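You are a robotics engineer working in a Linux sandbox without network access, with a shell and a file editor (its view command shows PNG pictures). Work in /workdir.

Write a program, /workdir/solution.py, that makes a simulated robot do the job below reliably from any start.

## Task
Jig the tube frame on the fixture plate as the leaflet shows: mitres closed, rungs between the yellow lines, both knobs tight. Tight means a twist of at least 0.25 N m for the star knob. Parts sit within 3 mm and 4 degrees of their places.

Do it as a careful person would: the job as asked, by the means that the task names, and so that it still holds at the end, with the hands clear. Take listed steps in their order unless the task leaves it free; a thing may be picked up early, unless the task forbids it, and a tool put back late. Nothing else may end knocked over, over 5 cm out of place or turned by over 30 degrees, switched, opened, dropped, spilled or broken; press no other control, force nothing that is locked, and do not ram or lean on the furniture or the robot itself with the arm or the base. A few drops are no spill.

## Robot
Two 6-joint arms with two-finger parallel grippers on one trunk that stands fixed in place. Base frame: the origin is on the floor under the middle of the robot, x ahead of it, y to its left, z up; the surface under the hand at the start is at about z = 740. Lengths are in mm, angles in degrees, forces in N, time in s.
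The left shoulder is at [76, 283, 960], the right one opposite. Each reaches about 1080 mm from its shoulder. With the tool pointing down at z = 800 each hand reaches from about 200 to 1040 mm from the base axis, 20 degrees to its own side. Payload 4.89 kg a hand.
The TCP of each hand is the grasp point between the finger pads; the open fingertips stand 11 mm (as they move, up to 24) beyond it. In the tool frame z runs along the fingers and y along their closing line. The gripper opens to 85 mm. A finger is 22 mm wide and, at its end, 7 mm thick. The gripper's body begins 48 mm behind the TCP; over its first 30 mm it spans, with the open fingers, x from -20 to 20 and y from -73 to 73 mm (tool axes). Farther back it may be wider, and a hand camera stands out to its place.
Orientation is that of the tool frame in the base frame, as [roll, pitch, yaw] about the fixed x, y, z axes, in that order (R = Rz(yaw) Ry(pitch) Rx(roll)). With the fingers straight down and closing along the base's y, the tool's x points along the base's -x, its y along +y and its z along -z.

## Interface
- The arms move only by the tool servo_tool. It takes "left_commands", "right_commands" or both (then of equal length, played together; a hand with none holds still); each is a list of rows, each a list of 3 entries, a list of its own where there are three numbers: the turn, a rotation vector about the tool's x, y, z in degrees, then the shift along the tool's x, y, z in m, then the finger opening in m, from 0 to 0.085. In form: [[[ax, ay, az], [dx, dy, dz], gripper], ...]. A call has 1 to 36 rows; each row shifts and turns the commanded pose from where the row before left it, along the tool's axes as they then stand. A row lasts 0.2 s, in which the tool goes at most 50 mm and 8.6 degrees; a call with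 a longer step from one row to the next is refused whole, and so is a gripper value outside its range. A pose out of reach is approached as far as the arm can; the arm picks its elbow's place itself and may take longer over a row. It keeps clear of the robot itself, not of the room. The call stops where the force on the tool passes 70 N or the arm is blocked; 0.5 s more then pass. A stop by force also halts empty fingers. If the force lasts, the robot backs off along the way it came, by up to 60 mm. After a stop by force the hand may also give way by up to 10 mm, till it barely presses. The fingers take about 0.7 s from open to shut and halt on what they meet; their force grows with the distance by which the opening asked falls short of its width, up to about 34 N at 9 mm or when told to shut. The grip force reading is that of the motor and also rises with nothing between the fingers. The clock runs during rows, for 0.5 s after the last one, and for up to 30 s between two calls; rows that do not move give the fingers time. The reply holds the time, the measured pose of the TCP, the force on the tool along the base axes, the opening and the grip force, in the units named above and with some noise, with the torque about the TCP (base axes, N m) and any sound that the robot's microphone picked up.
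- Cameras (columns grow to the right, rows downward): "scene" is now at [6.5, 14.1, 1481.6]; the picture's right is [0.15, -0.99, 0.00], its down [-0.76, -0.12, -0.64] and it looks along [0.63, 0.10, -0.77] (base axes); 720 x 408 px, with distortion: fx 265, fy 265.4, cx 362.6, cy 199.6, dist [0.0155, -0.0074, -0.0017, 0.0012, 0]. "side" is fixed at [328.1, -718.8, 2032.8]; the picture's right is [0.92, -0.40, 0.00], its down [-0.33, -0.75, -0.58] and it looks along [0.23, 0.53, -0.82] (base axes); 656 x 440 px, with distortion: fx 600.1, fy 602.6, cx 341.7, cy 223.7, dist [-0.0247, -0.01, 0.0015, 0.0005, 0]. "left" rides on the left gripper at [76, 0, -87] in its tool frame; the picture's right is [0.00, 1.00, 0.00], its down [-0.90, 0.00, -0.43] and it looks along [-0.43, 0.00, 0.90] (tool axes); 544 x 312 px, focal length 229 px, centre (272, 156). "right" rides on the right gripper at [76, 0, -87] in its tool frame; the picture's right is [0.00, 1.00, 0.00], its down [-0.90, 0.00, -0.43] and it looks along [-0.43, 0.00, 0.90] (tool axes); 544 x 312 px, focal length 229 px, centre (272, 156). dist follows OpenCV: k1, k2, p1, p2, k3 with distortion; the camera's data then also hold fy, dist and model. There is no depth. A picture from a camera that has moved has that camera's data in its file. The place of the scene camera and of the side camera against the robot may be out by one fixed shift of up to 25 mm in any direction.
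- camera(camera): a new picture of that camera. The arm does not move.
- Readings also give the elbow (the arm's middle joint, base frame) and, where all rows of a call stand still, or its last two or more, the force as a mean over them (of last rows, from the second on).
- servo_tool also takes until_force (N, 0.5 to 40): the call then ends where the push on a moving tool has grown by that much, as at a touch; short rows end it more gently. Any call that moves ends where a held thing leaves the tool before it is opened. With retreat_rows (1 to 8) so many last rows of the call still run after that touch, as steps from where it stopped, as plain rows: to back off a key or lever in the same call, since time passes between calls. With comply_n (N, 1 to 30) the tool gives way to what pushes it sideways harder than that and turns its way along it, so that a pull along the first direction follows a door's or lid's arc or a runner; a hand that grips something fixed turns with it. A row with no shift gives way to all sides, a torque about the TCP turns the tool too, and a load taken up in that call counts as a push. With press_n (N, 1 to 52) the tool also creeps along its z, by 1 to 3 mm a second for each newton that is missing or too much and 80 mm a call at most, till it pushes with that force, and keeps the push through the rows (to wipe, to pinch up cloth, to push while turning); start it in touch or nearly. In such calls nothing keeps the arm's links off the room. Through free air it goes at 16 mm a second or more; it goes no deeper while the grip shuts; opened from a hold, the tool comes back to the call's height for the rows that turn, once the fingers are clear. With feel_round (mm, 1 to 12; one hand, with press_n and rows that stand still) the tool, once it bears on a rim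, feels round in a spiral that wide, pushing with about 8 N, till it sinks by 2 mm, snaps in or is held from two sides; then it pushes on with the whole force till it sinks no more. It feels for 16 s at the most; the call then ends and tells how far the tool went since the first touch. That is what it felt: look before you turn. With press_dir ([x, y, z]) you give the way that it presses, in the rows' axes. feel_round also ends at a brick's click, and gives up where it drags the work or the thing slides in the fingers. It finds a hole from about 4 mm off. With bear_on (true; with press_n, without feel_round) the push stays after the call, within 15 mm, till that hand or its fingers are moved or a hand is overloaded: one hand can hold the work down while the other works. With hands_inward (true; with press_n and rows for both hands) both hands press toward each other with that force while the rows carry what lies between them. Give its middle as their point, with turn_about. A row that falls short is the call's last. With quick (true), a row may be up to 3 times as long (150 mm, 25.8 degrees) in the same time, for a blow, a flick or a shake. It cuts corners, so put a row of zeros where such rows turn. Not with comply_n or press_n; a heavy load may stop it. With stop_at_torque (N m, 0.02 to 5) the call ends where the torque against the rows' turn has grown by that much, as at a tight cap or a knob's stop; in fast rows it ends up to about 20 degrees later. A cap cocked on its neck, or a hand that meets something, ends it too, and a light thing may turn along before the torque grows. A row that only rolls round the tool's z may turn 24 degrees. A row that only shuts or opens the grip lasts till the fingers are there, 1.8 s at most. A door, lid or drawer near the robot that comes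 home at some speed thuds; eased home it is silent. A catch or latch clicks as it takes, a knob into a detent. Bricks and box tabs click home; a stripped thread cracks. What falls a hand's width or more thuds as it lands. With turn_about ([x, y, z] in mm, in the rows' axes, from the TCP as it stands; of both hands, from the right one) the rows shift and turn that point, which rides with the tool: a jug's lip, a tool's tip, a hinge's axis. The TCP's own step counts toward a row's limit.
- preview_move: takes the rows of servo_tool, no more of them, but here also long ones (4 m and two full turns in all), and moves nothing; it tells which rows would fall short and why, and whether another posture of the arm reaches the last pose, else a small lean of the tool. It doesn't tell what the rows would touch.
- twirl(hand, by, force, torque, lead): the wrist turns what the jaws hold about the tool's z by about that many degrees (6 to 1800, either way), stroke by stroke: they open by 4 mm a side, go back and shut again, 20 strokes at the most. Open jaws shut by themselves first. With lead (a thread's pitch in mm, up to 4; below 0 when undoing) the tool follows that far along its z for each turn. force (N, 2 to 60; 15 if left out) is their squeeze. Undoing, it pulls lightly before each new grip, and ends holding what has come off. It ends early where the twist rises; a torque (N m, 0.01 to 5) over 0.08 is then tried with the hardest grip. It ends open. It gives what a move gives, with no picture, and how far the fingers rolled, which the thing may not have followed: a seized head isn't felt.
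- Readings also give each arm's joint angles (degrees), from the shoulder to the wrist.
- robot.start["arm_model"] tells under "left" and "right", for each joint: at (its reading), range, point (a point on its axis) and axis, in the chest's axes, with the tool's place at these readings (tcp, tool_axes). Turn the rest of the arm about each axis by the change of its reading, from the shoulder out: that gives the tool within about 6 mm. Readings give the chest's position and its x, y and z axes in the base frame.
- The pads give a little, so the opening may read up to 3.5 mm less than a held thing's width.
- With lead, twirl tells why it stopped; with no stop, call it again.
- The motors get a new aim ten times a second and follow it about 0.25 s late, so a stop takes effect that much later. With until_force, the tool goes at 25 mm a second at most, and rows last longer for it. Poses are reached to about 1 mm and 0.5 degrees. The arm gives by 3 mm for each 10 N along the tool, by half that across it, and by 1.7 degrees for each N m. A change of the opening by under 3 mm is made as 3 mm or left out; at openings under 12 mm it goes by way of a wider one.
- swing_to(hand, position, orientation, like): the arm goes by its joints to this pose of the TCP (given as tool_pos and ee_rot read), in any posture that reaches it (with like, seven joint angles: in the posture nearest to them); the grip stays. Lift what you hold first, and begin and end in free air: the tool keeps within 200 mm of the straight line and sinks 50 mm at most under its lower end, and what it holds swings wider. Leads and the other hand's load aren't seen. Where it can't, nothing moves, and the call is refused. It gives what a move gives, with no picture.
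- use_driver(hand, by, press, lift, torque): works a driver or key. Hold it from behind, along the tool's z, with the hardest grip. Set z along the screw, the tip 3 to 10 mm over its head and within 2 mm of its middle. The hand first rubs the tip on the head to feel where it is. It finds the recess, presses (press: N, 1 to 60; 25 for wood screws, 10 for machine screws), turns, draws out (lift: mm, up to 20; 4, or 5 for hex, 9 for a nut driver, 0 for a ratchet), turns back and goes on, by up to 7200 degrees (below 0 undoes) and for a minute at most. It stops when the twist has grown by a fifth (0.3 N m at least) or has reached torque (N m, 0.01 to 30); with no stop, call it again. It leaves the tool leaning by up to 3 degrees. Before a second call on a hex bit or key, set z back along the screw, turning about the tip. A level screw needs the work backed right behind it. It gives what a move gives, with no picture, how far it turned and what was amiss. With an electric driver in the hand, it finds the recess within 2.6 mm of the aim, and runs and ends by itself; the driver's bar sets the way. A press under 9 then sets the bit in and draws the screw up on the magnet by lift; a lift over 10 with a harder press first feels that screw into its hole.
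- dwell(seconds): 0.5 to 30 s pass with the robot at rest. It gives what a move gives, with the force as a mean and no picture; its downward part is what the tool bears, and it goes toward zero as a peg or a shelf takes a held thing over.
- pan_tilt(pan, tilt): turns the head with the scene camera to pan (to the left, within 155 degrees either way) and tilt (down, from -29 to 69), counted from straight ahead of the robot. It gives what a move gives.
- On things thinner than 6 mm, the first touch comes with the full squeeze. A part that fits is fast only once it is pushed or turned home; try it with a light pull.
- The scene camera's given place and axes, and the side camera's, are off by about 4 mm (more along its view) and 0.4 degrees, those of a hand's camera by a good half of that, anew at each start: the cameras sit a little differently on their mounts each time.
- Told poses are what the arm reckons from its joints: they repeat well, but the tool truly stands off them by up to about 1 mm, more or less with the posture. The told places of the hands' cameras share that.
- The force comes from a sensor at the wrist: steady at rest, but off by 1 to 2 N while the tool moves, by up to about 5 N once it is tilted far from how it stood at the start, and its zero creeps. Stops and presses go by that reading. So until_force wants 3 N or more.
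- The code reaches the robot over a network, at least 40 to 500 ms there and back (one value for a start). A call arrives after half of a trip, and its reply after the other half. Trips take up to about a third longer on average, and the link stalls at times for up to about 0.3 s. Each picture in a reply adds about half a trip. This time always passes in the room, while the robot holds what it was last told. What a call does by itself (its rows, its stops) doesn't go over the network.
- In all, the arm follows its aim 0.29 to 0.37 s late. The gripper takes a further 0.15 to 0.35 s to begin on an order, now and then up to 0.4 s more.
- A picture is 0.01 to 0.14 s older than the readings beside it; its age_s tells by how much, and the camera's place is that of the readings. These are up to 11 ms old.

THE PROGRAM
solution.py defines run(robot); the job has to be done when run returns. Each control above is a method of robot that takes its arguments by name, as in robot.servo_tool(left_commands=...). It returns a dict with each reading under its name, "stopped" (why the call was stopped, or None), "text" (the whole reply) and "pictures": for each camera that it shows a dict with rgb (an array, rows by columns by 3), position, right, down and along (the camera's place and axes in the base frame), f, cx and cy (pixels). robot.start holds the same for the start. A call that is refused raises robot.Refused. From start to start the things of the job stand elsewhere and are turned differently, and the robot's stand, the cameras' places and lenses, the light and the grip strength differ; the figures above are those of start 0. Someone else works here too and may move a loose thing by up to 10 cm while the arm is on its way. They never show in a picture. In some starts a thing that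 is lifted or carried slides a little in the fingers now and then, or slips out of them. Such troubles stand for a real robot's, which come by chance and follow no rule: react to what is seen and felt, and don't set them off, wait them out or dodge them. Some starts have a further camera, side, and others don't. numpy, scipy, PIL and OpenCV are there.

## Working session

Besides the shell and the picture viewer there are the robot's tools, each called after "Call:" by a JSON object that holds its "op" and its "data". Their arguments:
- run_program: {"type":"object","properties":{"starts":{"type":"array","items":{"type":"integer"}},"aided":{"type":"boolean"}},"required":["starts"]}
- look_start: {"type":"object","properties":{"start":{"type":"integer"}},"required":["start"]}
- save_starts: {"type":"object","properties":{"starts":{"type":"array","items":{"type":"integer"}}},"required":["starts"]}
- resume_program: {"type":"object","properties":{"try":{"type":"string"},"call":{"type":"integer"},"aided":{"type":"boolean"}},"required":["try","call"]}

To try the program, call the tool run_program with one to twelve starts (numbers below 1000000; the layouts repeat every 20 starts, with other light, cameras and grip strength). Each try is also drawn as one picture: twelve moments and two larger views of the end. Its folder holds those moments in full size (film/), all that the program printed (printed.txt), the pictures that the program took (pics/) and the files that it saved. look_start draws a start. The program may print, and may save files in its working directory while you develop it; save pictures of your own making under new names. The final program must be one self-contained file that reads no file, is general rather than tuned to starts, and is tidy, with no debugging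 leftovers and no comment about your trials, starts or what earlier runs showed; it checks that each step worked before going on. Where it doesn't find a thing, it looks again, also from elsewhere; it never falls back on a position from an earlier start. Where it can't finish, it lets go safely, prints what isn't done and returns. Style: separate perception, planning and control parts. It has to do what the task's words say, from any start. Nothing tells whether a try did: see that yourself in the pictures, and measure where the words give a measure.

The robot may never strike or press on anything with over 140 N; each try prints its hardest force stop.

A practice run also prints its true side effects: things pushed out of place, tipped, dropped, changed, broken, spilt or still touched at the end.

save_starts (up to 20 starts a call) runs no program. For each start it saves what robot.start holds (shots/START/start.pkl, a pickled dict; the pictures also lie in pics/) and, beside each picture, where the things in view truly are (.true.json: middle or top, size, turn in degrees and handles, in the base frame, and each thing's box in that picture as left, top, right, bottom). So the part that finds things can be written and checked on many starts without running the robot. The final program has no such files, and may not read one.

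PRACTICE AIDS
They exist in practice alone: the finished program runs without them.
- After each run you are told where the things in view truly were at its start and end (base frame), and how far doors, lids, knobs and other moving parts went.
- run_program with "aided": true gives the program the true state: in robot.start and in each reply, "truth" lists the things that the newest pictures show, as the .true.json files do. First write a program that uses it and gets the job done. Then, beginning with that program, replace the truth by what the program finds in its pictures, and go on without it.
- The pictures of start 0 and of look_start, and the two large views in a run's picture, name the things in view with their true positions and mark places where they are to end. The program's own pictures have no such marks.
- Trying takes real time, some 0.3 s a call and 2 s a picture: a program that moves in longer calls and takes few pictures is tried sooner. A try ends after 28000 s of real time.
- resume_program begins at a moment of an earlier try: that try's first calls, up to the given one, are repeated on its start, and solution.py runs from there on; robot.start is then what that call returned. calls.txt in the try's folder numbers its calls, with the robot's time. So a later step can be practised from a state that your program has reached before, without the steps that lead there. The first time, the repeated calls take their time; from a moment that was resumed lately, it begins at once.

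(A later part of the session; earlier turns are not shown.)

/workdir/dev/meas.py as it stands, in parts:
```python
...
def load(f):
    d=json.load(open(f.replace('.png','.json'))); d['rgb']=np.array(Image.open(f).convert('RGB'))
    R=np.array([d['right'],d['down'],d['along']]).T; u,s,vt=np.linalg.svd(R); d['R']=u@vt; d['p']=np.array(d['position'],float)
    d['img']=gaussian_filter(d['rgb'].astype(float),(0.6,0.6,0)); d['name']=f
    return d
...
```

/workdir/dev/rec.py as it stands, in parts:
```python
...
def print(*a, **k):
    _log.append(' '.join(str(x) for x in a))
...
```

```bash
cd /workdir && cat src/3_planning.py
```

```text
# =============================================================================
# Planning: reach, clearance, grasps and routes
# =============================================================================

Place = namedtuple("Place", "name shape pose entry")
Grip = namedtuple("Grip", "width depth steepest seating other")
Grasp = namedtuple("Grasp", "tool held opening cost seats")
Leg = namedtuple("Leg", "part hand grasp target place cost")

# In the leaflet's order. Poses are in the plate's frame; entry is how far the part sinks into its fit.
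PLACES = [
    Place("near right corner stop", STOP, flat_pose(-100, -175, 20, 0), 11),
    Place("far right corner stop", STOP, flat_pose(100, -175, 20, 90), 11),
    Place("near left corner stop", STOP, flat_pose(-100, 175, 20, 270), 11),
    Place("far left corner stop", STOP, flat_pose(100, 175, 20, 180), 11),
    Place("far long tube", LONG, flat_pose(75, 0, 25, -90), 20),
    Place("near long tube", LONG, flat_pose(-75, 0, 25, 90), 20),
    Place("right short tube", SHORT, flat_pose(0, -150, 25, 180), 25),
    Place("left short tube", SHORT, flat_pose(0, 150, 25, 0), 25),
    Place("right rung", RUNG, flat_pose(0, -RUNG_Y, 25, 0), 25),
    Place("left rung", RUNG, flat_pose(0, RUNG_Y, 25, 0), 25),
    Place("right clamp bar", BAR, flat_pose(*STUDS[0], 37, 0), 22),
    Place("left clamp bar", BAR, flat_pose(*STUDS[1], 37, 0), 22),
    Place("right star knob", KNOB, flat_pose(*STUDS[0], 63, 0), 10),
    Place("left star knob", KNOB, flat_pose(*STUDS[1], 63, 0), 10)]


def from_either_end(*offsets):
    return [(sign * offset, 0, yaw) for offset in offsets for sign, yaw in ((-1, 0), (1, 180))]


# Holds are (x, y, yaw) on the part, best first. From a seating hold the camera sees the part's holes, or looks
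# straight down on its end.
GRIPS = {
    STOP: Grip(24, 17, 24, [(28, 0, 0), (0, 28, 90), (34, 0, 0), (0, 34, 90)],
               [(30, 0, 180), (0, 30, 270), (42, 0, 0), (0, 42, 90), (42, 0, 180), (0, 42, 270)]),
    LONG: Grip(25, 20, 0, from_either_end(66), from_either_end(0, 30, -30, -60)),
    SHORT: Grip(25, 14, 0, from_either_end(-4), from_either_end(22, -22, 42, -42)),
    RUNG: Grip(25, 16, 0, from_either_end(-19), from_either_end(0, 20, 40, -40)),
    BAR: Grip(26, 10, 16, from_either_end(5, 18), from_either_end(-15, 35, -35, 55)),
    KNOB: Grip(39, 15, 0, [(0, 0, yaw) for yaw in range(0, 360, 30)], [])}

# Ways into the fit, as (x, y, z, tilt) of the part's underside from its place. A long tube or a rung goes in with
# one end first and is pushed toward that end, which makes room for the other. A short tube slides in from
# outside over the stops, so that its mitres centre it.
WAYS_IN = {
    STOP: [(0, 0, 14, 0)],
    LONG: [(-3, -3, 32, 2), (-3, -3, 20, 2), (0.6, -3, 20, 2), (0.6, -3, 13, 0), (0, -3, 13, 0)],
    SHORT: [(0, 4, 30, 0), (0, 4, 22.5, 0), (0, -0.3, 22.5, 0)],
    RUNG: [(-3, 0, 34, 4.5), (-3, 0, 25, 4.5), (0.8, 0, 25, 4.5), (0.8, 0, 19, 0), (0, 0, 19, 0)],
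    BAR: [(0, 0, 25, 0)],
    KNOB: [(0, 0, 13, 0)]}

LOOK_HEIGHT = 75.0
CARRY_GAP = 14.0


class Part:
    """A part as it was last seen, and the place that it is seated in, if any."""

    def __init__(self, shape, pose):
        self.shape, self.pose, self.place = shape, pose, None

    @property
    def middle(self):
        return apply(self.pose, self.shape.middle)

    @property
    def solids(self):
        return self.shape.solids.moved(self.pose)


class Bench:
    """What is known of the table: the plate, the leaflet and the parts."""

    def __init__(self, plate, leaflet):
        self.plate, self.leaflet, self.parts = plate, leaflet, []
        self.fixed = (PLATE.solids + STUD_SOLIDS).moved(plate) + LEAFLET_SOLID.moved(leaflet)

    def solids(self, without=None):
        return sum((part.solids for part in self.parts if part is not without), self.fixed)

    def clearance(self, points, without=None):
        """The least distance of the points from the things on the table."""
        low, high = points.min(axis=0), points.max(axis=0)
        least = self.fixed.distance(points).min()
        for part in self.parts:
            middle, reach = part.middle, part.shape.radius + 30
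            if part is not without and (middle > low - reach).all() and (middle < high + reach).all():
                near = points[np.abs(points[:, 2] - middle[2]) < reach]
                least = min(least, part.solids.distance(near).min(initial=np.inf))
        return least

    def loose(self, shape):
        return [part for part in self.parts if part.shape is shape and part.place is None]

    def seated(self, place):
        return next((part for part in self.parts if part.place is place), None)


class Kinematics:
    """Reach and wrist roll of one arm, from the joint model that the robot gives."""

    def __init__(self, start, hand):
        model = start["arm_model"][hand]
        points, axes = np.array(model["point"]), np.array(model["axis"])
        across = unit(axes[1])
        self.base = points[0] + start["chest position"]
        self.span = sum(np.linalg.norm(np.cross(points[b] - points[a], across)) for a, b in ((1, 3), (3, 4)))
        self.offset = (points[5] - points[0]) @ across
        self.link = abs((points[6] - points[5]) @ axes[5])
        self.tool = abs((np.array(model["tcp"]) - points[5]) @ axes[6])

    def stretch_and_roll(self, pose):
        """The distance from shoulder to wrist, and the angle of the last joint."""
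        wrist = pose[:3, 3] - self.tool * pose[:3, 2] - self.base
        bearing = np.arctan2(wrist[1], wrist[0]) - np.arcsin(np.clip(self.offset / np.hypot(*wrist[:2]), -1, 1))
        across = np.array([-np.sin(bearing), np.cos(bearing), 0])
        axis = unit(np.cross(pose[:3, 2], across))
        return (np.linalg.norm(wrist - self.link * axis - self.offset * across),
                np.degrees(np.arctan2(axis @ pose[:3, 1], -axis @ pose[:3, 0])))

    def slack(self, pose):
        """How far the pose is from the arm's limits, in mm of stretch; negative out of reach."""
        stretch, roll = self.stretch_and_roll(pose)
        return min(stretch - 230, self.span - 7 - stretch, 2 * (170 - abs(roll)))

    def within_reach(self, pose):
        """The pose, drawn toward the shoulder as far as that is needed."""
        while self.stretch_and_roll(pose)[0] > self.span - 12:
            pose = shift(*(5 * unit((self.base - pose[:3, 3]) * (1, 1, 0.2)))) @ pose
        return pose

    def line(self, start, goal, step, angle=8.2):
        """Poses on a straight line that swing about the vertical the way the wrist allows."""
        change = goal[:3, :3] @ start[:3, :3].T
        swing = np.degrees(np.arctan2(change[1, 0] - change[0, 1], change[0, 0] + change[1, 1]))
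        lean = Rotation.from_matrix(turn(Z, -swing)[:3, :3] @ change).as_rotvec(degrees=True)
        travel = goal[:3, 3] - start[:3, 3]

        def at(share):
            pose = turn(Z, share * swing) @ turn(lean, share) @ start
            pose[:3, 3] = start[:3, 3] + share * travel
            return pose

        rolls = [self.stretch_and_roll(at(share))[1] for share in np.linspace(0, 1, 5)]
        if np.abs(np.diff(rolls)).max() > 180:
            swing -= np.copysign(360, swing)
        count = int(max(np.linalg.norm(travel) / step, np.hypot(swing, np.linalg.norm(lean)) / angle)) + 1
        return [at(share) for share in np.arange(1, count + 1) / count]


@lru_cache(maxsize=None)
def grasps_of(shape):
    """The ways to grip a part, cheapest first. Poses are the tool's in the part's frame."""
    grip, grasps = GRIPS[shape], []
    for rank, (x, y, yaw) in enumerate(grip.seating + grip.other):
        for pitch in (0, 8, -8, 16, 24, 32, 40):
            depth = grip.depth - 11 * abs(np.sin(np.radians(pitch)))
            lead = 0.35 * depth * np.tan(np.radians(pitch))
            tip = apply(flat_pose(x, y, -depth, yaw), (lead, 0, 0))
            held = hand_pose(tip, yaw, pitch) @ shift(z=-tip_reach(grip.width))
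            own = shape.solids.distance(apply(held, hand_skin(grip.width + 8))).min()
            if own < 2.5:
                continue
            seats = rank < len(grip.seating) and abs(pitch) <= grip.steepest
            for roll in (0, 5, -5, 10, -10):
                lift = 22 * abs(np.sin(np.radians(roll)))
                tool = hand_pose(tip + lift * Z, yaw, pitch, roll) @ shift(z=-tip_reach(grip.width))
                for spare, price in ((18, 0), (12, 1), (7, 3)):
                    cost = rank // 2 * (shape is not KNOB) + abs(pitch) / 5 + abs(roll) * grip.depth / 20 + price
                    grasps.append(Grasp(tool, held, grip.width + spare, cost, seats and (not roll or shape is BAR)))
    return sorted(grasps, key=lambda grasp: grasp.cost)


def way_in(shape, target):
    """The part's poses on its way into the fit."""
    underside = shift(z=-shape.height)
    return [target @ shift(x, y, z) @ underside @ turn(Y, tilt) @ inverse(underside) for x, y, z, tilt in WAYS_IN[shape]]


class Planner:
    """Chooses parts, hands, grasps and routes."""

    def __init__(self, bench, kinematics):
        self.bench, self.kinematics = bench, kinematics

    def strain(self, hand, tool):
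        """A price for working near the arm's limits; None where the tool can't come down on this pose."""
        slack = min(self.kinematics[hand].slack(pose) for pose in (tool, raised(tool, LOOK_HEIGHT)))
        return None if slack < 0 else 3 * np.exp(-slack / 15)

    def has_room(self, tool, openings, part, margin):
        points = np.vstack([apply(tool, hand_skin(opening)) for opening in openings])
        return points[:, 2].min() > TABLE_Z + 0.8 and self.bench.clearance(points, part) > margin

    def picks(self, part, pose, seating=False):
        """Each (cost, hand, grasp) that can take the part at this pose, with one opening for each hold."""
        width, taken = GRIPS[part.shape].width, set()
        for grasp in grasps_of(part.shape):
            tool = pose @ grasp.tool
            if id(grasp.tool) in taken or (seating and not grasp.seats):
                continue
            strains = {hand: self.strain(hand, tool) for hand in HANDS}
            if any(strain is not None for strain in strains.values()):
                if self.has_room(tool, (grasp.opening, width), part, 3.0):
                    taken.add(id(grasp.tool))
                    for hand, strain in strains.items():
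                        if strain is not None:
                            yield grasp.cost + strain, hand, grasp

    def put_cost(self, part, hand, grasp, target):
        tool = target @ grasp.held
        strain = self.strain(hand, tool)
        if strain is not None and self.has_room(tool, (GRIPS[part.shape].width + 8,), part, 1.5):
            return strain
        return None

    def targets(self, place):
        return [self.bench.plate @ place.pose @ turn(Z, 360 * k / place.shape.turns) for k in range(place.shape.turns)]

    def direct(self, part, pose, place):
        """The best leg that takes the part from this pose to its place, or None."""
        best = None
        for cost, hand, grasp in self.picks(part, pose, seating=True):
            if best and grasp.cost >= best.cost:
                break
            for target in self.targets(place):
                extra = self.put_cost(part, hand, grasp, target)
                if extra is not None and (best is None or cost + extra < best.cost):
                    best = Leg(part, hand, grasp, target, place, cost + extra)
        return best

    def free_spots(self, part):
        """Poses for the part on the free table before the plate, nearest to the middle first."""
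        shape = part.shape
        for x, y in ((-215, 0), (-215, -90), (-215, 90), (-215, -180), (-215, 180), (-215, -270), (-215, 270)):
            middle = apply(self.bench.plate, (x, 0, 0)) * (1, 0, 0) + (0, y, TABLE_Z + shape.height)
            for yaw in np.arange(0, 360 / shape.turns, 30):
                pose = flat_pose(*middle, yaw) @ shift(*-shape.middle[:2])
                if self.bench.clearance(apply(pose, shape.skin), part) > 22:
                    yield pose

    def staged(self, part, place):
        """The best leg that sets the part down where a second leg can take it to its place, or None."""
        picks, best, tried = sorted(self.picks(part, part.pose), key=lambda pick: pick[0]), None, 0
        for spot in self.free_spots(part) if picks else ():
            onward = self.direct(part, spot, place)
            for cost, hand, grasp in picks if onward else ():
                if best and cost + onward.cost >= best.cost:
                    break
                extra = self.put_cost(part, hand, grasp, spot)
                if extra is not None and (best is None or cost + extra + onward.cost < best.cost):
                    best = Leg(part, hand, grasp, spot, None, cost + extra + onward.cost)
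            tried += best is not None
            if tried > 8:
                break
        return best

    def next_leg(self, place):
        """The next transfer toward filling the place, or None where no loose part can be gripped."""
        parts = self.bench.loose(place.shape)
        for plan in (lambda part: self.direct(part, part.pose, place), lambda part: self.staged(part, place)):
            legs = [leg for leg in map(plan, parts) if leg]
            if legs:
                return min(legs, key=lambda leg: leg.cost)
        return None

    def route(self, hand, start, goal, opening, part=None, in_hand=None):
        """Waypoints that go up, across and down as low as is clear; None where there is no way."""
        kinematics = self.kinematics[hand]
        points = hand_skin(round(opening))
        if part is not None:
            points = np.vstack([points, apply(in_hand, part.shape.skin)])
        lowest = [apply(pose, points)[:, 2].min() for pose in (start, goal)]
        for detour, floor in product((0, 90, 200), TABLE_Z + np.array([45, 64, 86, 104])):
            ends = [kinematics.within_reach(raised(pose, max(0, floor - low))) for pose, low in zip((start, goal), lowest)]
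            drawn = [shift(*(detour * unit((kinematics.base - pose[:3, 3]) * (1, 1, 0)))) @ pose for pose in ends]
            corners = [ends[0], *drawn, ends[1]] if detour else ends
            poses = [pose for a, b in zip(corners, corners[1:]) for pose in kinematics.line(a, b, 20)]
            if all(kinematics.slack(pose) > -4 and self.bench.clearance(apply(pose, points), part) > CARRY_GAP
                   for pose in poses):
                return corners + [goal]
        return None
```

```bash
cd /workdir && cat src/4_control.py src/5_job.py
```

```text
# =============================================================================
# Control: one arm with its gripper and camera
# =============================================================================

MAX_ROWS = 36
FULL_OPENING = 85.0


class Trouble(Exception):
    """A step didn't work out; the job looks again and tries anew."""


class Arm:
    """Moves one arm by absolute poses and keeps its latest readings."""

    def __init__(self, robot, hand):
        self.robot, self.hand = robot, hand
        self.kinematics = Kinematics(robot.start, hand)
        self.mount, self.wood = np.zeros(7), None
        self.opening = FULL_OPENING
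        self.read(robot.start)
        self.command = self.pose

    def read(self, reply):
        self.pose = shift(*reply[self.hand + "_tool_pos"])
        self.pose[:3, :3] = Rotation.from_euler("xyz", reply[self.hand + "_ee_rot"], degrees=True).as_matrix()
        self.width = reply[self.hand + "_width"]
        self.force = np.array(reply[self.hand + "_force"], float)
        self.torque = np.array(reply[self.hand + "_wrist_torque"], float)
        self.stopped, self.text = reply["stopped"], reply["text"]

    def play(self, poses, **options):
        """Send one row for each pose. Returns whether all of them ran."""
        for first in range(0, len(poses), MAX_ROWS):
            rows = []
            for pose in poses[first:first + MAX_ROWS]:
                twist = pose_twist(inverse(self.command) @ pose).round(5)
                rows.append([twist[3:].tolist(), (twist[:3] / 1000).tolist(), self.opening / 1000])
                self.command = pose
            self.read(self.robot.servo_tool(**{self.hand + "_commands": rows}, **options))
            if self.stopped:
                self.command = self.pose
                return False
        return True

    def move(self, *goals, step=45.0, rest=0, **options):
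        """Go through the goals on straight lines, then stand still for some rows."""
        poses = [self.command]
        for goal in goals:
            poses += self.kinematics.line(poses[-1], goal, step)
        return self.play(poses[1:] + poses[-1:] * rest, **options)

    def settle(self, goal):
        """Go to the goal, then take out the error that the readings show, in the arm's smallest steps."""
        self.move(goal, step=20, rest=1)
        errs = [(goal - self.pose)[:3, 3], pose_twist(goal @ inverse(self.pose))[3:]]  # DBG
        for _ in range(2):
            along = np.round((goal - self.pose)[:3, 3] * 0.95)
            about = np.round(pose_twist(goal @ inverse(self.pose))[3:] * 1.7) / 2
            if along.any() or about.any():
                point = self.command[:3, 3]
                self.move(shift(*(point + along)) @ turn(about, 1.0) @ shift(*-point) @ self.command, rest=1)
                errs += [(goal - self.pose)[:3, 3], pose_twist(goal @ inverse(self.pose))[3:]]  # DBG
        print("    settle", *errs)  # DBG

    def push(self, offset, force, step=4.0):
        """Shift by the offset until the force is met. Returns whether it was met."""
        return not self.move(shift(*offset) @ self.command, step=step, until_force=force)

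    def set_opening(self, opening):
        self.opening = opening
        return self.play([self.command])

    def twirl(self, **options):
        self.read(self.robot.twirl(hand=self.hand, **options))
        self.command, self.opening = self.pose, self.width

    def look(self):
        reply = self.robot.camera(camera=self.hand)
        if self.hand + "_tool_pos" in reply:
            self.read(reply)
        view = View(reply["pictures"][self.hand], self.pose, self.width, self.wood)
        view.correct(self.mount)
        self.wood = view.wood
        return view


# =============================================================================
# The job
# =============================================================================

# Viewpoints of the left camera as (x, y, z, yaw, pitch) in the plate's frame; the right one's are mirrored.
PLATE_VIEWS = ((-60, 40, 310, 0, -8), (-40, 130, 220, -80, 0), (-190, 60, 170, 0, 15), (-60, -10, 230, 80, -15))
TABLE_VIEWS = ((110, 120, 300, 0, 0), (60, 330, 320, -90, -12), (40, 520, 320, -90, -12), (-170, 330, 320, 0, -12),
               (140, 380, 320, 0, -5))


class Job:
    def __init__(self, robot):
        self.robot = robot
        self.arms = {hand: Arm(robot, hand) for hand in HANDS}
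        self.bench = self.planner = None

    def rest_pose(self, arm):
        return hand_pose((420, SIDE[arm.hand] * 480, 1050), 0)

    def park(self, arm):
        rest = self.rest_pose(arm)
        if np.linalg.norm(arm.pose[:3, 3] - rest[:3, 3]) > 10:
            arm.opening = FULL_OPENING
            if self.planner:
                self.travel(arm, rest)
            else:
                arm.move(rest)

    def use(self, hand):
        for arm in self.arms.values():
            if arm.hand != hand:
                self.park(arm)
        return self.arms[hand]

    def travel(self, arm, goal, part=None, in_hand=None):
        route = self.planner.route(arm.hand, arm.command, goal, arm.width if part else arm.opening, part, in_hand)
        if route is None:
            raise Trouble("no free way")
        if not arm.move(*route, step=25 if part else 45, rest=1):
            raise Trouble(arm.stopped)

    def tour(self, arm, plate, viewpoints):
        views, side = [], SIDE[arm.hand]
        for x, y, z, yaw, pitch in viewpoints:
            pose = camera_pose(apply(plate, (x, side * y, z)), side * yaw, pitch)
            arm.move(arm.kinematics.within_reach(pose), rest=1)
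            views.append(arm.look())
        return views

    def survey(self):
        for arm in self.arms.values():
            self.park(arm)
        plate = guess_plate([View(self.robot.camera(camera="scene")["pictures"]["scene"])], (700, 0), 500)
        views = []
        for hand in HANDS:
            arm = self.use(hand)
            first = self.tour(arm, plate, PLATE_VIEWS[:1])
            plate = guess_plate(first, plate[:3, 3], 330)
            plate = fit_shape(PLATE, plate, first, Solids(), (30, 30, 5, .5, .5, 10), coarse=(8, 4), fine=(5, 3, 2)).pose
            plate = flat_pose(*plate[:2, 3], TABLE_Z + PLATE.height, yaw_of(plate))
            first += self.tour(arm, plate, PLATE_VIEWS[1:])
            arm.mount, plate, spread = calibrate(first, plate)
            print(hand, arm.mount, plate[:3, 3], round(spread, 2))  # DBG
            for view in first:
                view.correct(arm.mount)
            views += first + self.tour(arm, plate, TABLE_VIEWS)
        self.bench = Bench(plate, find_leaflet(views, plate))
        self.planner = Planner(self.bench, {hand: arm.kinematics for hand, arm in self.arms.items()})
        self.discover(views, apply(plate, (50, 0, 0)), 580)

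    def discover(self, views, centre, reach):
        for shape, count in PART_COUNTS.items():
            missing = count - sum(part.shape is shape for part in self.bench.parts)
            if missing:
                fits = find_upright(shape, views, TABLE_Z, centre, reach, self.bench.solids(), missing)
                self.bench.parts += [Part(shape, fit.pose) for fit in fits]
                print("  found", shape.name, [(apply(f.pose, shape.middle)[:2].round(), round(f.support, 2)) for f in fits])  # DBG

    def confirm(self, part, view):
        fit = fit_shape(part.shape, part.pose, [view], self.bench.solids(part), ON_SURFACE, coarse=(6, 3))
        print("    confirm", pose_twist(inverse(part.pose) @ fit.pose)[[0, 1, 5]], "s%.2f w%.2f n%d" % fit[1:])  # DBG
        if fit.support > 0.6:
            part.pose = fit.pose
            return True
        return False

    def take(self, arm, leg):
        part, grasp = leg.part, leg.grasp
        arm.opening = grasp.opening
        self.travel(arm, raised(part.pose @ grasp.tool, LOOK_HEIGHT))
        if not self.confirm(part, arm.look()):
            self.bench.parts.remove(part)
            arm.opening = FULL_OPENING
            arm.move(arm.kinematics.within_reach(raised(arm.command, 90)), rest=1)
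            self.discover([arm.look()], part.middle, 130)
            raise Trouble("the part has moved")
        tool = part.pose @ grasp.tool
        arm.move(raised(tool, 32), rest=1)
        if not arm.move(tool @ inverse(arm.pose) @ arm.command, step=5, until_force=6):
            arm.move(raised(tool, LOOK_HEIGHT))
            raise Trouble("the fingers met something")
        arm.set_opening(0)
        print("    closed w%.1f" % arm.width, arm.force, arm.torque, pose_twist(inverse(tool) @ arm.pose))  # DBG
        if abs(arm.width - GRIPS[part.shape].width) > 4:
            arm.set_opening(grasp.opening)
            arm.move(raised(tool, LOOK_HEIGHT))
            raise Trouble("the grip missed")
        in_hand = inverse(grasp.held)
        fit = fit_held(part.shape, in_hand, arm.look())  # DBG
        print("    held0", pose_twist(inverse(arm.pose) @ fit.pose @ grasp.held), "s%.2f w%.2f n%d" % fit[1:])  # DBG
        return in_hand

    def seat(self, arm, leg, in_hand):
        part, place = leg.part, leg.place
        ahead = unit(-(leg.target @ leg.grasp.held)[:3, 0] * (1, 1, 0)) * (35 if part.shape.tone == "steel" else 0)
        hover = shift(*ahead) @ raised(leg.target, place.entry + CARRY_GAP + 2)
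        for attempt in range(3):
            self.travel(arm, hover @ inverse(in_hand), part, in_hand)
            view = arm.look()
            fit = fit_held(part.shape, in_hand, view)
            in_hand = inverse(view.tool) @ fit.pose
            others = sum((other.solids for other in self.bench.parts if other is not part), part.shape.solids.moved(fit.pose))
            plate = register_plate(view, self.bench.plate, others.grown(1.0))
            print("    held1", pose_twist(in_hand @ leg.grasp.held), "s%.2f w%.2f n%d" % fit[1:], "w%.1f" % arm.width, arm.force, arm.torque)  # DBG
            print("    plate", pose_twist(inverse(self.bench.plate) @ plate.pose), "s%.2f w%.2f n%d" % plate[1:])  # DBG
            target = plate.pose @ inverse(self.bench.plate) @ leg.target
            tool = target @ inverse(in_hand)
            first, *others = [pose @ inverse(in_hand) for pose in way_in(part.shape, target)]
            arm.move(raised(first, 8), step=20)
            arm.settle(first)
            offset = arm.command @ inverse(first)
            free = not others or arm.move(*[offset @ pose for pose in others], step=2, until_force=12)
            if others: print("    way in", free, pose_twist(inverse(target) @ arm.pose @ in_hand), arm.force, arm.torque)  # DBG
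            if free:
                arm.push((0, 0, (tool - arm.pose)[2, 3] - 4), 5, step=2)
            gap = (arm.pose - tool)[2, 3]
            print("    stop gap %.1f" % gap, pose_twist(inverse(target) @ arm.pose @ in_hand), arm.force, arm.torque)  # DBG
            if gap > 2.5 and part.shape in (BAR, STOP):
                arm.play([arm.command] * 2, press_n=8, feel_round=2)
                print('    feel', [l for l in arm.text.split('\n') if not l.startswith(('left', 'right', 'chest', 'head', 'clock'))])  # DBG
                arm.command = arm.pose
                arm.push((0, 0, (tool - arm.pose)[2, 3] - 4), 5, step=2)
                gap = (arm.pose - tool)[2, 3]
                print("    stop gap %.1f" % gap, pose_twist(inverse(target) @ arm.pose @ in_hand), arm.force, arm.torque)  # DBG
            if gap < 2.5 or part.shape is KNOB:
                if part.shape is LONG:
                    arm.push(target[:3, 1] * 6 + Z * 0.6, 4, step=1)
                    print("    out", pose_twist(inverse(target) @ arm.pose @ in_hand), arm.force, arm.torque)  # DBG
                return
            arm.look()  # DBG
        raise Trouble("it doesn't go in")

    def screw(self, arm):
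        for _ in range(5):
            arm.twirl(by=1800, lead=1.5, torque=0.4)
            print('    twirl', arm.pose[:3, 3], arm.text.split('fingers rolled')[-1].replace('\n', ' '))  # DBG
            if arm.stopped:
                break

    def transfer(self, leg):
        arm, part = self.use(leg.hand), leg.part
        in_hand = self.take(arm, leg)
        if leg.place:
            self.seat(arm, leg, in_hand)
            if part.shape is KNOB:
                self.screw(arm)
        else:
            tool = leg.target @ inverse(in_hand)
            self.travel(arm, raised(tool, 12), part, in_hand)
            arm.push((0, 0, -18), 5)
        arm.set_opening(GRIPS[part.shape].width + 9)
        part.pose, part.place = leg.target, leg.place
        arm.move(arm.kinematics.within_reach(raised(arm.command, LOOK_HEIGHT)), rest=1)
        if leg.place:
            self.confirm(part, arm.look())

    def assemble(self):
        for place in PLACES:
            for _ in range(6):
                if self.bench.seated(place):
                    break
                leg = self.planner.next_leg(place)
                if leg is None:
                    raise Trouble("no plan for " + place.name)
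                print("[%d] %s: %s %s cost %.1f" % (self.robot.n, place.name, leg.hand, "direct" if leg.place else "stage", leg.cost), leg.part.middle.round())  # DBG
                try:
                    self.transfer(leg)
                except Trouble as trouble:
                    print("  TROUBLE", trouble)
                    if self.arms[leg.hand].opening == 0:
                        raise


def run(robot):
    job = Job(robot)
    try:
        job.survey()
        job.assemble()
    except Trouble as trouble:
        print("Not done:", trouble)
        return
    for arm in job.arms.values():
        job.park(arm)
```

```bash
cd /workdir && ls dev runs && cat dev/rec.py dev/resume.py dev/show.py dev/off.py dev/t3.py dev/t2.py; nproc; free -g
```

```text
dev:
base.py
col.py
found.pkl
kin.py
m1.py
m2.py
m3.py
m_right.npy
meas.py
mont.py
off.py
rec.py
resume.py
show.py
t1.py
t2.py
t3.py
t4.py
t_steps.py
t_survey.py

runs:
002_start1
003_start18
004_start18
005_start18
006_start10
006_start15
006_start16
006_start17
006_start5
006_start7
007_start0
008_start0
009_start0
010_start0
011_start1
011_start2
011_start3
011_start4
011_start5
011_start6


# ---- development only
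import pickle as _pickle, time as _time
_log = []
def print(*a, **k):
    _log.append(' '.join(str(x) for x in a))
class _Rec:
    def __init__(s, robot):
        s.r = robot; s.start = robot.start; s.Refused = robot.Refused; s.n = 0; s.last = dict(robot.start); s.shots = []
    def __getattr__(s, name):
        def call(**kw):
            rep = getattr(s.r, name)(**kw); s.n += 1
            s.last.update({k: v for k, v in rep.items() if k != 'pictures'})
            if name == 'camera':
                d = {k: v for k, v in s.last.items() if k not in ('pictures', 'arm_model', 'text')}
                d.update(call=s.n, camera=kw['camera'], picture=rep['pictures'][kw['camera']], note=_note[0], truth=rep.get('truth'))
                s.shots.append(d)
            elif rep.get('stopped') and 'as much as was asked' not in rep['stopped']:
                print('   [%d] %s stopped: %s' % (s.n, name, rep['stopped'][:150]))
            for line in rep['text'].split('\n'):
                if 'sound' in line or 'heard' in line or 'short' in line: print('   [%d] %s' % (s.n, line[:200]))
            return rep
        return call
_note = [None]
_run = run
def run(robot):
    global _rec
    np.set_printoptions(precision=2, suppress=True, linewidth=200)
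    _rec = _Rec(robot)
    try:
        _run(_rec)
    finally:
        open('log.txt', 'w').write('\n'.join(_log) + '\n')
        _pickle.dump({'start': robot.start, 'shots': _rec.shots, 'states': _states}, open('shots.pkl', 'wb'))
_fit_shape = fit_shape
def fit_shape(shape, pose, views, others, spread, frame=None, **kw):
    fit = _fit_shape(shape, pose, views, others, spread, frame, **kw)
    if len(views) == 1 and hasattr(views[0], '_shot'):
        d = views[0]._shot
        d.setdefault('fits', []).append((shape.name, fit.pose))
        d.setdefault('inputs', []).append((shape.name, pose, others.blocks, spread, frame, kw))
    return fit
_look = Arm.look
def _look2(self):
    view = _look(self); view._shot = _rec.shots[-1]; view._shot['mount'] = self.mount; view._shot['wood'] = view.wood
    return view
Arm.look = _look2
_states = {}
_transfer = Job.transfer
def _transfer2(self, leg):
    _states[_rec.n] = dict(mounts={h: a.mount for h, a in self.arms.items()}, woods={h: a.wood for h, a in self.arms.items()},
                           plate=self.bench.plate, leaflet=self.bench.leaflet,
                           parts=[(p.shape.name, p.pose, p.place and p.place.name) for p in self.bench.parts])
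    return _transfer(self, leg)
Job.transfer = _transfer2
def _restore(state):
    def survey(self):
        for h, a in self.arms.items():
            a.mount, a.wood, a.opening = state['mounts'][h], state['woods'][h], min(85, a.width)
        self.bench = Bench(state['plate'], state['leaflet'])
        self.planner = Planner(self.bench, {hand: arm.kinematics for hand, arm in self.arms.items()})
        for name, pose, place in state['parts']:
            part = Part(next(s for s in PART_COUNTS if s.name == name), pose)
            part.place = next((p for p in PLACES if p.name == place), None)
            self.bench.parts.append(part)
    Job.survey = survey
import sys,pickle,base64,subprocess
run,call=sys.argv[1],int(sys.argv[2])
subprocess.run(['./build.sh','dev']+sys.argv[3:])
D=pickle.load(open(f'runs/{run}/shots.pkl','rb')); print(sorted(D['states']))
open('solution.py','a').write('import base64\n_restore(_pickle.loads(base64.b64decode(%r)))\n'%base64.b64encode(pickle.dumps(D['states'][call])))
from off import *
# show.py run call call ... -> pics/a.png
run=sys.argv[1]; D=pickle.load(open(f'runs/{run}/shots.pkl','rb'))
calls=[int(c) for c in sys.argv[3:]]
if not calls: print([(d['call'],d['camera'][0]) for d in D['shots']]); sys.exit()
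k=float(sys.argv[2]); ims=[]
for c in calls:
    d=min(D['shots'],key=lambda d:abs(d['call']-c)); v=mkview(d)
    if 'mount' in d: v.correct(d['mount'])
    items=[({s.name:s for s in list(PART_COUNTS)+[PLATE]}[n],p) for n,p in d.get('fits',[])]
    im=draw(v,items,k); cv2.putText(im,str(d['call']),(5,20),0,.7,(255,255,0),2); ims.append(im)
mont(ims,'pics/a.png',max(1,min(len(ims),int(1700/(544*k)))))
import sys,pickle,json,glob,time; sys.path.insert(0,'dev'); sys.path.insert(0,'.')
import numpy as np, cv2
np.set_printoptions(precision=2,suppress=True,linewidth=200)
src=''.join(open(f).read() for f in sorted(glob.glob('src/[0-9]*.py')))
open('/tmp/sol_lib.py','w').write(src); sys.path.insert(0,'/tmp')
from sol_lib import *
import sol_lib as S
from mont import mont
def mkview(d,wood=None):
    h=d['camera']
    if h not in HANDS: return View(d['picture'])
    T=shift(*d[h+'_tool_pos']); T[:3,:3]=Rotation.from_euler('xyz',d[h+'_ee_rot'],degrees=True).as_matrix()
    v=View(d['picture'],T,d[h+'_width'],wood); v.hand=h; v.call=d['call']; return v
def truth(s):
    T={}
    for f in glob.glob(f'shots/{s%20}/pics/*.true.json'):
        for t in json.load(open(f))['things']: T[(t['name'],tuple(t['centre']))]=t
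    return list(T.values())
NAMES={STOP:'corner stop',LONG:'long mitred tube',SHORT:'short mitred tube',RUNG:'square-cut rung',BAR:'red clamp bar',KNOB:'star knob'}
def draw(v,items,k=2,others=Solids(),gamma=1):
    im=cv2.resize(v.rgb,None,fx=k,fy=k,interpolation=cv2.INTER_CUBIC)
    if gamma!=1: im=(255*(im/255.)**gamma).astype(np.uint8)
    for sh,p in items:
        ch,_=edge_choice(v,sh,p,False); P=apply(p,sh.points); ch=ch&v.shows(P)
        ch[ch]=~(sh.solids.grown(-.4).moved(p)+others+v.fingers.grown(1)).hide(v.eye,P[ch])
        for u in v.project(P[ch]): cv2.circle(im,(int(round((u[0]+.5)*k-.5)),int(round((u[1]+.5)*k-.5))),0 if k<3 else 1,(0,255,0),-1)
    return im
from off import *
def bench_of(s):
    T=truth(s); st=pickle.load(open(f'shots/{s}/start.pkl','rb'))
    g=guess_plate([View(st['pictures']['scene'])],(700,0),500)
    bars=[t['centre'] for t in T if t['name']=='red clamp bar']
    P={0:(675,50),1:(775,50),2:(675,100),3:(775,50),4:(675,-100),5:(675,100),6:(725,-50),7:(675,-100),8:(725,50),9:(675,0),10:(725,100),11:(675,50),12:(725,-50),13:(725,0),14:(675,100),15:(775,50),16:(775,0),17:(675,0),18:(675,0),19:(725,-50)}[s]
    plate=flat_pose(*P,762,0); b=Bench(plate,flat_pose(P[0]+max(211,max([x[0] for x in bars if abs(x[1])<300])-P[0]+40),P[1]-30,740,0))
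    F=pickle.load(open('dev/found.pkl','rb'))
    if s in F: b=Bench(*F[s][:2])
    for sh,nm in NAMES.items():
        for t in T:
            if t['name']==nm: b.parts.append(Part(sh,flat_pose(*t['centre'][:2],740+sh.height,t['yaw']+180)@shift(*-sh.middle[:2])))
    return b,{h:Kinematics(st,h) for h in HANDS},g
def desc(leg):
    g=leg.grasp; z=g.tool[:3,2]; h=g.held
    return '%s%s c%.1f o%d t%d'%(leg.hand[0],'' if leg.place else '>S',leg.cost,g.opening-GRIPS[leg.part.shape].width,np.degrees(np.arccos(-z[2])))
if __name__=='__main__':
  for s in map(int,sys.argv[1:]):
    b,K,g=bench_of(s); pl=Planner(b,K); t=time.time(); out=[]
    for place in PLACES:
        for _ in range(3):
            leg=pl.next_leg(place)
            if leg is None: out.append('NONE '+place.name); break
            r=pl.route(leg.hand,leg.part.pose@leg.grasp.held,raised(leg.target@leg.grasp.held,(leg.place.entry+16) if leg.place else 12),GRIPS[place.shape].width,leg.part,inverse(leg.grasp.held))
            out.append(place.shape.name.split()[-1][:4]+':'+desc(leg)+(' NOROUTE' if r is None else ' det' if len(r)>3 else '')); leg.part.pose=leg.target; leg.part.place=leg.place
            if leg.place: break
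    print(s,(g[:2,3]-b.plate[:2,3]).round(),round(time.time()-t,1),' | '.join(out),flush=True)
from off import *
import pickle
out={}
for s in map(int,sys.argv[1:]):
    D=pickle.load(open(f'runs/006_start{s}/shots.pkl','rb')); V=[mkview(d) for d in D['shots']]
    plate=guess_plate(V[:1],(700,0),500); H={h:[v for v in V[1:] if v.hand==h] for h in HANDS}
    plate=guess_plate(H['right'][:1],plate[:3,3],330)
    f=fit_shape(PLATE,plate,H['right'][:1],Solids(),(30,30,5,.5,.5,10),coarse=(8,4),fine=(5,3,2)); plate=f.pose
    plate=flat_pose(*plate[:2,3],762,yaw_of(plate))
    for h in HANDS:
        m,p,sp=calibrate(H[h][:4],plate)
        for v in H[h]: v.correct(m)
    plate=p
    leaf=find_leaflet(V[1:],plate); print(s,plate[:2,3],'leaflet',leaf[:2,3]-plate[:2,3],yaw_of(leaf))
    others=PLATE.solids.moved(plate)+LEAFLET_SOLID.moved(leaf); T=truth(s); items=[]
    for sh,n in PART_COUNTS.items():
        fs=find_upright(sh,V[1:],TABLE_Z,plate[:3,3]+(50,0,0),580,others,n+1); o=[]
        for f in fs:
            c=apply(f.pose,sh.middle); tt=min((x for x in T if x['name']==NAMES[sh]),key=lambda x:np.linalg.norm(c-x['centre']))
            o.append('%s %.1f s%.2f'%((c-tt['centre'])[:2].round(1),(yaw_of(f.pose)-tt['yaw']+45)%360-45,f.support)); items.append((sh.name,f.pose))
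        for f in fs: others+=sh.solids.moved(f.pose)
        print('  ',sh.name,len(fs)==n,' | '.join(o))
    out[s]=(plate,leaf,items)
pickle.dump(out,open('dev/found.pkl','wb'))
2
               total        used        free      shared  buff/cache   available
Mem:               3           0           3           0           0           3
Swap:              0           0           0
```

```bash
cd /workdir && cat runs/011_start3/log.txt | cut -c1-220 | tail -90; ls runs/011_start3; cat runs/011_start3/printed.txt | tail -30
```

```text
    stop gap -0.1 [ 0.54 -2.82 -0.28 -0.12 -0.17 -0.09] [-0.2  0.4  0.3] [-0.27 -0.09  0.02]
    out [-0.17  1.27 -0.27 -0.22 -0.07 -0.08] [-1.5  0.1 -0.9] [-0.18 -0.08 -0.02]
    confirm [-0.28  0.98 -0.02] s1.00 w0.98 n249
[133] near long tube: left stage cost 2.0 [733. 287. 752.]
    confirm [-0.61 -0.34 -0.23] s0.89 w0.68 n212
    closed w24.8 [-0.4 -0.3  0.5] [0.01 0.   0.01] [-0.39 -0.24 -0.25 -0.    0.1   0.35]
    held0 [ 0.09  0.56  1.74  0.09 -1.    0.13] s0.97 w0.94 n110
[143] near long tube: left direct cost 0.0 [560.   0. 752.]
    confirm [ 0.86 -0.33 -0.14] s1.00 w1.00 n242
    closed w25.2 [-0.6 -0.3  1.5] [-0.13 -0.05 -0.06] [ 0.14  0.57  0.49 -0.2   0.    0.26]
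    held0 [-0.36 -0.31 -0.03 -0.04 -0.14 -0.14] s0.98 w0.94 n107
    held1 [-0.37  0.09  0.01  0.01  0.04 -0.12] s0.99 w0.98 n108 w25.2 [-0.4 -0.2 -0.8] [ 0.11 -0.07 -0.01]
    plate [ 0.03 -0.34 -0.57 -0.    0.02 -0.01] s0.99 w0.98 n311
    settle [-0.35 -0.08 -0.13] [-0.15 -0.3  -0.15] [-0.35 -0.08 -0.13] [-0.25  0.2  -0.16]
    way in True [ 0.48 -3.76 12.12 -0.61 -0.25  0.06] [-0.4 -0.3 -1. ] [ 0.12 -0.07  0.  ]
    stop gap -0.1 [ 0.27 -3.98 -0.15 -0.61 -0.05  0.16] [-0.1  0.   1.1] [ 0.    0.03 -0.02]
    out [ 0.47  0.93  0.33 -0.61 -0.15  0.06] [ 0.4  0.2 -1.3] [ 0.06 -0.07 -0.06]
    confirm [ 0.48  0.82 -0.1 ] s1.00 w1.00 n242
[160] right short tube: left direct cost 0.9 [692. 413. 753.]
    confirm [-0.46  0.13 -0.17] s0.96 w0.86 n146
    closed w24.8 [-0.6 -0.1  1. ] [ 0.   -0.01  0.  ] [-0.56  0.29 -0.47 -0.2   0.2   0.06]
    held0 [ 0.9   0.05  0.8   0.01 -0.45 -0.04] s0.97 w0.91 n118
    held1 [ 0.9   0.62  0.43  0.03 -0.44 -0.1 ] s0.94 w0.86 n119 w24.8 [-0.2 -0.1 -0.2] [ 0.   -0.04 -0.01]
    plate [ 0.41  0.4  -0.17  0.04 -0.02 -0.01] s0.96 w0.89 n355
    settle [ 0.12 -0.61  0.6 ] [-0.13  0.02 -0.14] [-0.08  0.49 -0.5 ] [-0.13  0.02 -0.14]
    way in True [-0.28  0.3  23.1  -0.03  0.02  0.14] [-0.1 -0.4 -0.4] [ 0.06 -0.02  0.  ]
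    stop gap -0.2 [-0.41  0.6  -0.22 -0.13  0.22  0.14] [-0.2 -0.7  1.2] [ 0.09 -0.14 -0.01]
    confirm [-0.88  0.37 -0.13] s1.00 w1.00 n146
[176] left short tube: left direct cost 0.8 [648. 504. 753.]
    confirm [-0.28  0.02 -0.15] s0.91 w0.65 n146
    closed w25.2 [-0.2  0.   0.9] [-0.03 -0.02  0.01] [ 0.31  0.4  -0.11  0.1  -0.1  -0.2 ]
    held0 [-0.53 -0.28  0.19  0.01 -0.21  0.03] s0.90 w0.60 n119
    held1 [-0.53  0.29  0.66  0.02 -0.16 -0.14] s0.87 w0.71 n119 w25.2 [-0.1 -0.3 -0.3] [ 0.04 -0.01  0.  ]
    plate [-0.24  0.17 -0.05 -0.02  0.   -0.03] s0.98 w0.95 n381
    settle [-0.85 -0.24  0.49] [ 0.29 -0.44  0.4 ] [ 0.05 -0.24  0.69] [ 0.3   0.06 -0.1 ] [ 0.25 -0.14 -0.81] [-0.2  -0.04 -0.1 ]
    way in True [ 0.04  0.38 22.72  0.2   0.04  0.1 ] [-0.2  0.   0. ] [-0.01 -0.02 -0.02]
    stop gap -0.8 [ 0.38  0.27 -0.8   0.1  -0.16  0.1 ] [-0.5 -0.2  4. ] [-0.03 -0.17 -0.01]
    confirm [0.04 0.71 0.19] s0.99 w0.98 n146
[193] right rung: left direct cost 0.1 [886. 532. 753.]
    confirm [ 0.12  0.03 -0.09] s0.97 w0.92 n116
    closed w24.8 [-0.2 -0.3  0.7] [ 0.05 -0.02 -0.01] [-0.27 -0.45 -0.11  0.1   0.2   0.05]
    held0 [ 0.31  0.21  0.59  0.04 -0.8   0.21] s0.88 w0.61 n90
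    held1 [ 0.55  0.61  0.25  0.06 -0.52  0.22] s0.90 w0.68 n90 w24.8 [ 0.1 -0.1  0.3] [ 0.    0.   -0.01]
    plate [ 0.19  0.46 -0.31  0.02 -0.01 -0.02] s0.86 w0.45 n305
    settle [-0.01 -0.04 -0.38] [ 0.39 -0.19  0.33] [ 0.09  0.06 -0.08] [-0.2  -0.19 -0.12]
    way in True [ 0.42  0.12 19.34  0.22  0.29  0.14] [-0.3 -0.2  0. ] [ 0.02 -0.04 -0.01]
    stop gap 0.2 [0.43 0.11 0.31 0.22 0.19 0.14] [-0.9  0.1  1.8] [-0.02 -0.12 -0.01]
    confirm [-0.58  0.22  0.22] s0.90 w0.59 n116
[209] left rung: left direct cost 0.6 [926. 412. 752.]
    confirm [-0.16  0.3   0.09] s0.96 w0.86 n116
    closed w24.8 [-0.2 -0.2  0.4] [ 0.02 -0.05 -0.01] [ 0.61  0.17 -0.21  0.   -0.3   0.31]
    held0 [-0.97  0.36  0.55  0.03 -0.16  0.1 ] s0.93 w0.84 n91
    held1 [-1.12  0.25  0.56  0.02 -0.07 -0.07] s0.95 w0.81 n91 w24.8 [-0.4 -0.3 -0.1] [ 0.03 -0.08  0.  ]
    plate [ 0.12  0.26 -0.37  0.01  0.01 -0.01] s0.98 w0.91 n214
    settle [ 1.59 -0.16  0.73] [ 0.02  0.08 -0.42] [-0.51 -0.06  0.03] [0.02 0.08 0.08]
    way in True [ 0.42  0.38 19.94  0.07 -0.08 -0.38] [ 0.1 -0.4 -0.5] [ 0.05  0.   -0.01]
    stop gap -0.3 [ 0.76  0.47 -0.46 -0.03 -0.38 -0.38] [-1.  -0.2  1.9] [ 0.01 -0.14 -0.01]
    confirm [ 0.71  0.97 -0.78] s0.65 w0.00 n116
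[225] right clamp bar: left direct cost 5.7 [935. 160. 746.]
    confirm [ 0.11  0.28 -0.06] s1.00 w1.00 n164
    closed w26.4 [-0.4 -1.   0.2] [ 0.06 -0.03  0.  ] [ 0.12  0.16  0.5  -0.1   0.32  0.26]
    held0 [-0.17 -0.38  1.07 -0.   -0.24  0.03] s0.99 w0.98 n124
    held1 [-0.14  0.28  1.12 -0.03 -0.08 -0.01] s0.95 w0.91 n127 w26.4 [-0.1 -0.1 -1. ] [ 0.    0.02 -0.01]
    plate [ 0.35  0.36 -0.11  0.01 -0.03  0.02] s0.99 w0.95 n285
    settle [-0.62 -0.18  0.25] [-0.11 -0.45 -0.13] [ 0.48 -0.38  0.55] [-0.11  0.05 -0.13] [ 0.58 -0.38 -1.25] [-0.11 -0.05 -0.13]
    stop gap 1.2 [-0.2  -0.18  1.23  0.01  0.05  0.13] [ 0.  -0.5  1. ] [0.02 0.05 0.01]
    confirm [-0.22 -0.1   0.01] s0.93 w0.73 n155
[241] left clamp bar: right direct cost 12.1 [940. -66. 746.]
    confirm [-0.17  0.43  0.09] s1.00 w1.00 n97
    closed w26.4 [ 1.2 -0.6  1.3] [0.16 0.04 0.05] [ 0.31 -0.81 -1.21  0.59 -0.02 -0.1 ]
    held0 [-0.46  0.36  5.79 -0.44  0.19 -1.  ] s0.71 w0.33 n170
    held1 [ 0.71  0.43  1.47 -0.12 -0.09 -0.44] s0.63 w0.10 n171 w26.0 [ 0.6  0.  -1.9] [0.01 0.11 0.  ]
    plate [-0.72 -0.34  0.   -0.02 -0.01 -0.03] s0.99 w0.96 n232
    settle [-0.2  -0.37 -1.42] [-0.08 -0.01 -0.12] [-0.2  -0.37 -1.22] [-0.08  0.09 -0.12] [-0.2  -0.27 -1.22] [-0.08  0.19 -0.12]
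    stop gap 24.3 [-0.12  0.81 24.42  0.18 -0.29  0.24] [ 0.6 -0.2 -0.5] [ 0.06  0.08 -0.01]
    feel ['the right tool went since the first touch: [0.2, 0.8, -0.1]']
    stop gap 7.7 [ 2.08  1.2   7.57  0.09  0.41 -0.28] [-3.5 -1.6  1.2] [0.08 0.14 0.01]
    held1 [ -0.75   0.57  23.38  -0.27 -13.58   0.43] s0.60 w0.20 n52 w0.0 [ 0.6 -0.5 -0.7] [0.08 0.09 0.01]
    plate [-0.64 -0.3  -0.27 -0.02  0.   -0.02] s0.99 w0.97 n274
   [264] right hand out of reach, approached as far as the arm can: row 1 (row 1: joint 3 at its end (1 is at the shoulder); short by 5.0 mm and 1.0 degrees)
    settle [-1.18  1.57  2.  ] [-0.12  1.89 -0.25] [1.52 2.07 0.7 ] [-0.21  0.68 -0.24] [1.42 2.17 0.8 ] [-0.21  0.68 -0.24]
    stop gap -4.2 [-0.76 -2.23 -3.97  0.21 -0.68  0.24] [ 0.4 -0.2  0. ] [0.02 0.07 0.  ]
    confirm [0.3  0.87 0.87] s0.90 w0.80 n32
[268] right star knob: right direct cost 0.0 [ 872. -202.  753.]
    confirm [-0.3   0.    0.15] s0.93 w0.50 n66
    closed w39.2 [ 0.6 -0.2 -0.3] [0.03 0.08 0.  ] [-1.36 -1.2   0.13 -0.1   0.2  -0.05]
    held0 [ 1.29  0.85 -0.41  0.08 -0.2   0.01] s0.87 w0.33 n64
   [275] servo_tool stopped: stopped in row 5 (right hand): the held thing left the tool; the commanded pose is now the measured one
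  TROUBLE stopped in row 5 (right hand): the held thing left the tool; the commanded pose is now the measured one
Not done: stopped in row 5 (right hand): the held thing left the tool; the commanded pose is now the measured one
calls.txt
film
film.png
log.txt
pics
printed.txt
shots.pkl
solution.py
```

View /workdir/start0/pics/000_scene.png

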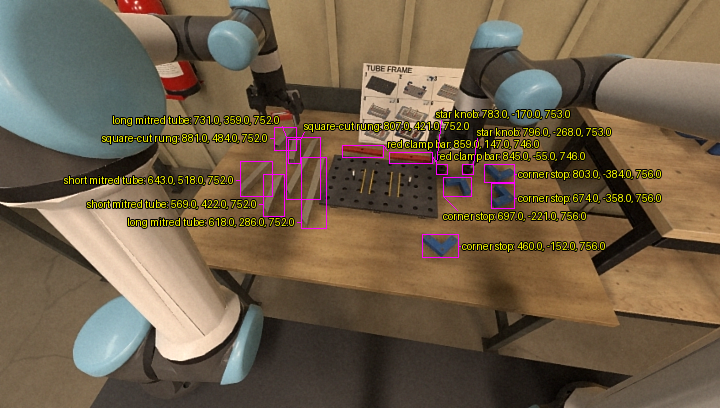

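```bash
cd /workdir && grep -h -A6 "star knob:" runs/011_start1/log.txt | cut -c1-260 | head -12; grep -h "twirl" runs/011_start[1256]/log.txt | cut -c1-330; python3 - <<'E'
import json,glob,collections
S=collections.defaultdict(set)
for f in glob.glob('shots/*/pics/*.true.json'):
    for t in json.load(open(f))['things']: S[t['name']].add(tuple(t.get('size',())))
for k,v in S.items(): print(k,v)
E
tail -3 runs/011_start1/calls.txt | cut -c1-200
```

```text
[259] right star knob: right direct cost 0.0 [ 851. -221.  753.]
    confirm [0.18 0.04 0.33] s0.96 w0.83 n67
    closed w39.2 [-1.1  0.5  0.5] [-0.07 -0.15  0.02] [-0.15  0.04  0.26 -0.1   0.1   0.03]
    held0 [ 0.18 -0.46  0.1   0.03  0.24  0.02] s0.94 w0.83 n67
    held1 [-0.19 -0.57  0.06  0.03  0.24  0.03] s0.91 w0.67 n67 w39.2 [-0.4  0.1 -0.5] [ 0.01 -0.06  0.01]
    plate [ 0.03 -0.34 -0.93  0.01  0.    0.09] s0.96 w0.88 n325
    settle [-0.27  0.69 -0.9 ] [-0.17 -0.04 -0.13] [-0.07 -0.11  0.2 ] [-0.17 -0.04 -0.13]
--
[278] left star knob: right stage cost 2.4 [ 963. -218.  753.]
    confirm [ 0.18 -0.12  0.53] s0.94 w0.67 n62
    closed w39.2 [-0.6  0.  -1.3] [ 0.02 -0.11  0.02] [ 0.17 -0.68 -0.02  0.11 -0.3   0.09]
    held0 [-0.18 -0.36  0.41 -0.02  0.71  0.06] s0.96 w0.80 n68
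    twirl [775.1 -49.9 837.2] : 1030.0 strokes: 7
    twirl [775.  -50.  834.4] : 900.0 strokes: 6
   [275] twirl stopped: the twist at the wrist rose to the torque asked for
    twirl [775.4 -49.8 833.2] : 252.0 strokes: 4 stopped: the twist at the wrist rose to the torque asked for
    twirl [774.5 150.1 838.7] : 1060.0 strokes: 7
    twirl [775.  149.9 835.5] : 900.0 strokes: 6
   [304] twirl stopped: the twist at the wrist rose to the torque asked for
    twirl [773.7 149.9 834.6] : 227.0 strokes: 4 stopped: the twist at the wrist rose to the torque asked for
    twirl [675.3   0.3 839.1] : 1090.0 strokes: 7
    twirl [675.1  -0.2 835.7] : 900.0 strokes: 6
   [262] twirl stopped: the twist at the wrist rose to the torque asked for
    twirl [675.3   0.1 834.7] : 202.0 strokes: 4 stopped: the twist at the wrist rose to the torque asked for
    twirl [675.  199.6 839.1] : 1010.0 strokes: 7
    twirl [675.2 200.4 836.1] : 900.0 strokes: 6
   [281] twirl stopped: the twist at the wrist rose to the torque asked for
    twirl [674.9 200.  835.4] : 279.0 strokes: 4 stopped: the twist at the wrist rose to the torque asked for
    twirl [675.    0.6 837.8] : 1030.0 strokes: 7
    twirl [674.    0.1 835.4] : 900.0 strokes: 6
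   [281] twirl stopped: the twist at the wrist rose to the torque asked for
    twirl [674.8   0.1 834.8] : 262.0 strokes: 4 stopped: the twist at the wrist rose to the torque asked for
    twirl [674.9 200.3 839.4] : 1020.0 strokes: 7
    twirl [674.4 200.1 836.7] : 890.0 strokes: 6
   [300] twirl stopped: the twist at the wrist rose to the torque asked for
    twirl [675.2 200.3 835.5] : 391.0 strokes: 5 stopped: the twist at the wrist rose to the torque asked for
    twirl [ 725.4 -149.4  839.1] : 1040.0 strokes: 7
    twirl [ 724.2 -149.3  836. ] : 900.0 strokes: 6
   [261] twirl stopped: the twist at the wrist rose to the torque asked for
    twirl [ 725.4 -149.2  836.8] : 256.0 strokes: 4 stopped: the twist at the wrist rose to the torque asked for
    twirl [724.9  50.5 837.9] : 1030.0 strokes: 7
    twirl [724.8  49.7 836.4] : 900.0 strokes: 6
   [278] twirl stopped: the twist at the wrist rose to the torque asked for
    twirl [724.8  51.  836.3] : 251.0 strokes: 4 stopped: the twist at the wrist rose to the torque asked for
corner stop {(74.0, 74.0, 31.0)}
long mitred tube {(324.0, 25.0, 25.0)}
short mitred tube {(174.0, 25.0, 25.0)}
square-cut rung {(124.0, 25.0, 25.0)}
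red clamp bar {(170.0, 26.0, 12.0)}
star knob {(39.0, 39.0, 26.0)}
tube frame leaflet {(420.0, 193.0, 265.0)}
306 984.8 s servo_tool
307 985.0 s camera
308 989.8 s servo_tool
```

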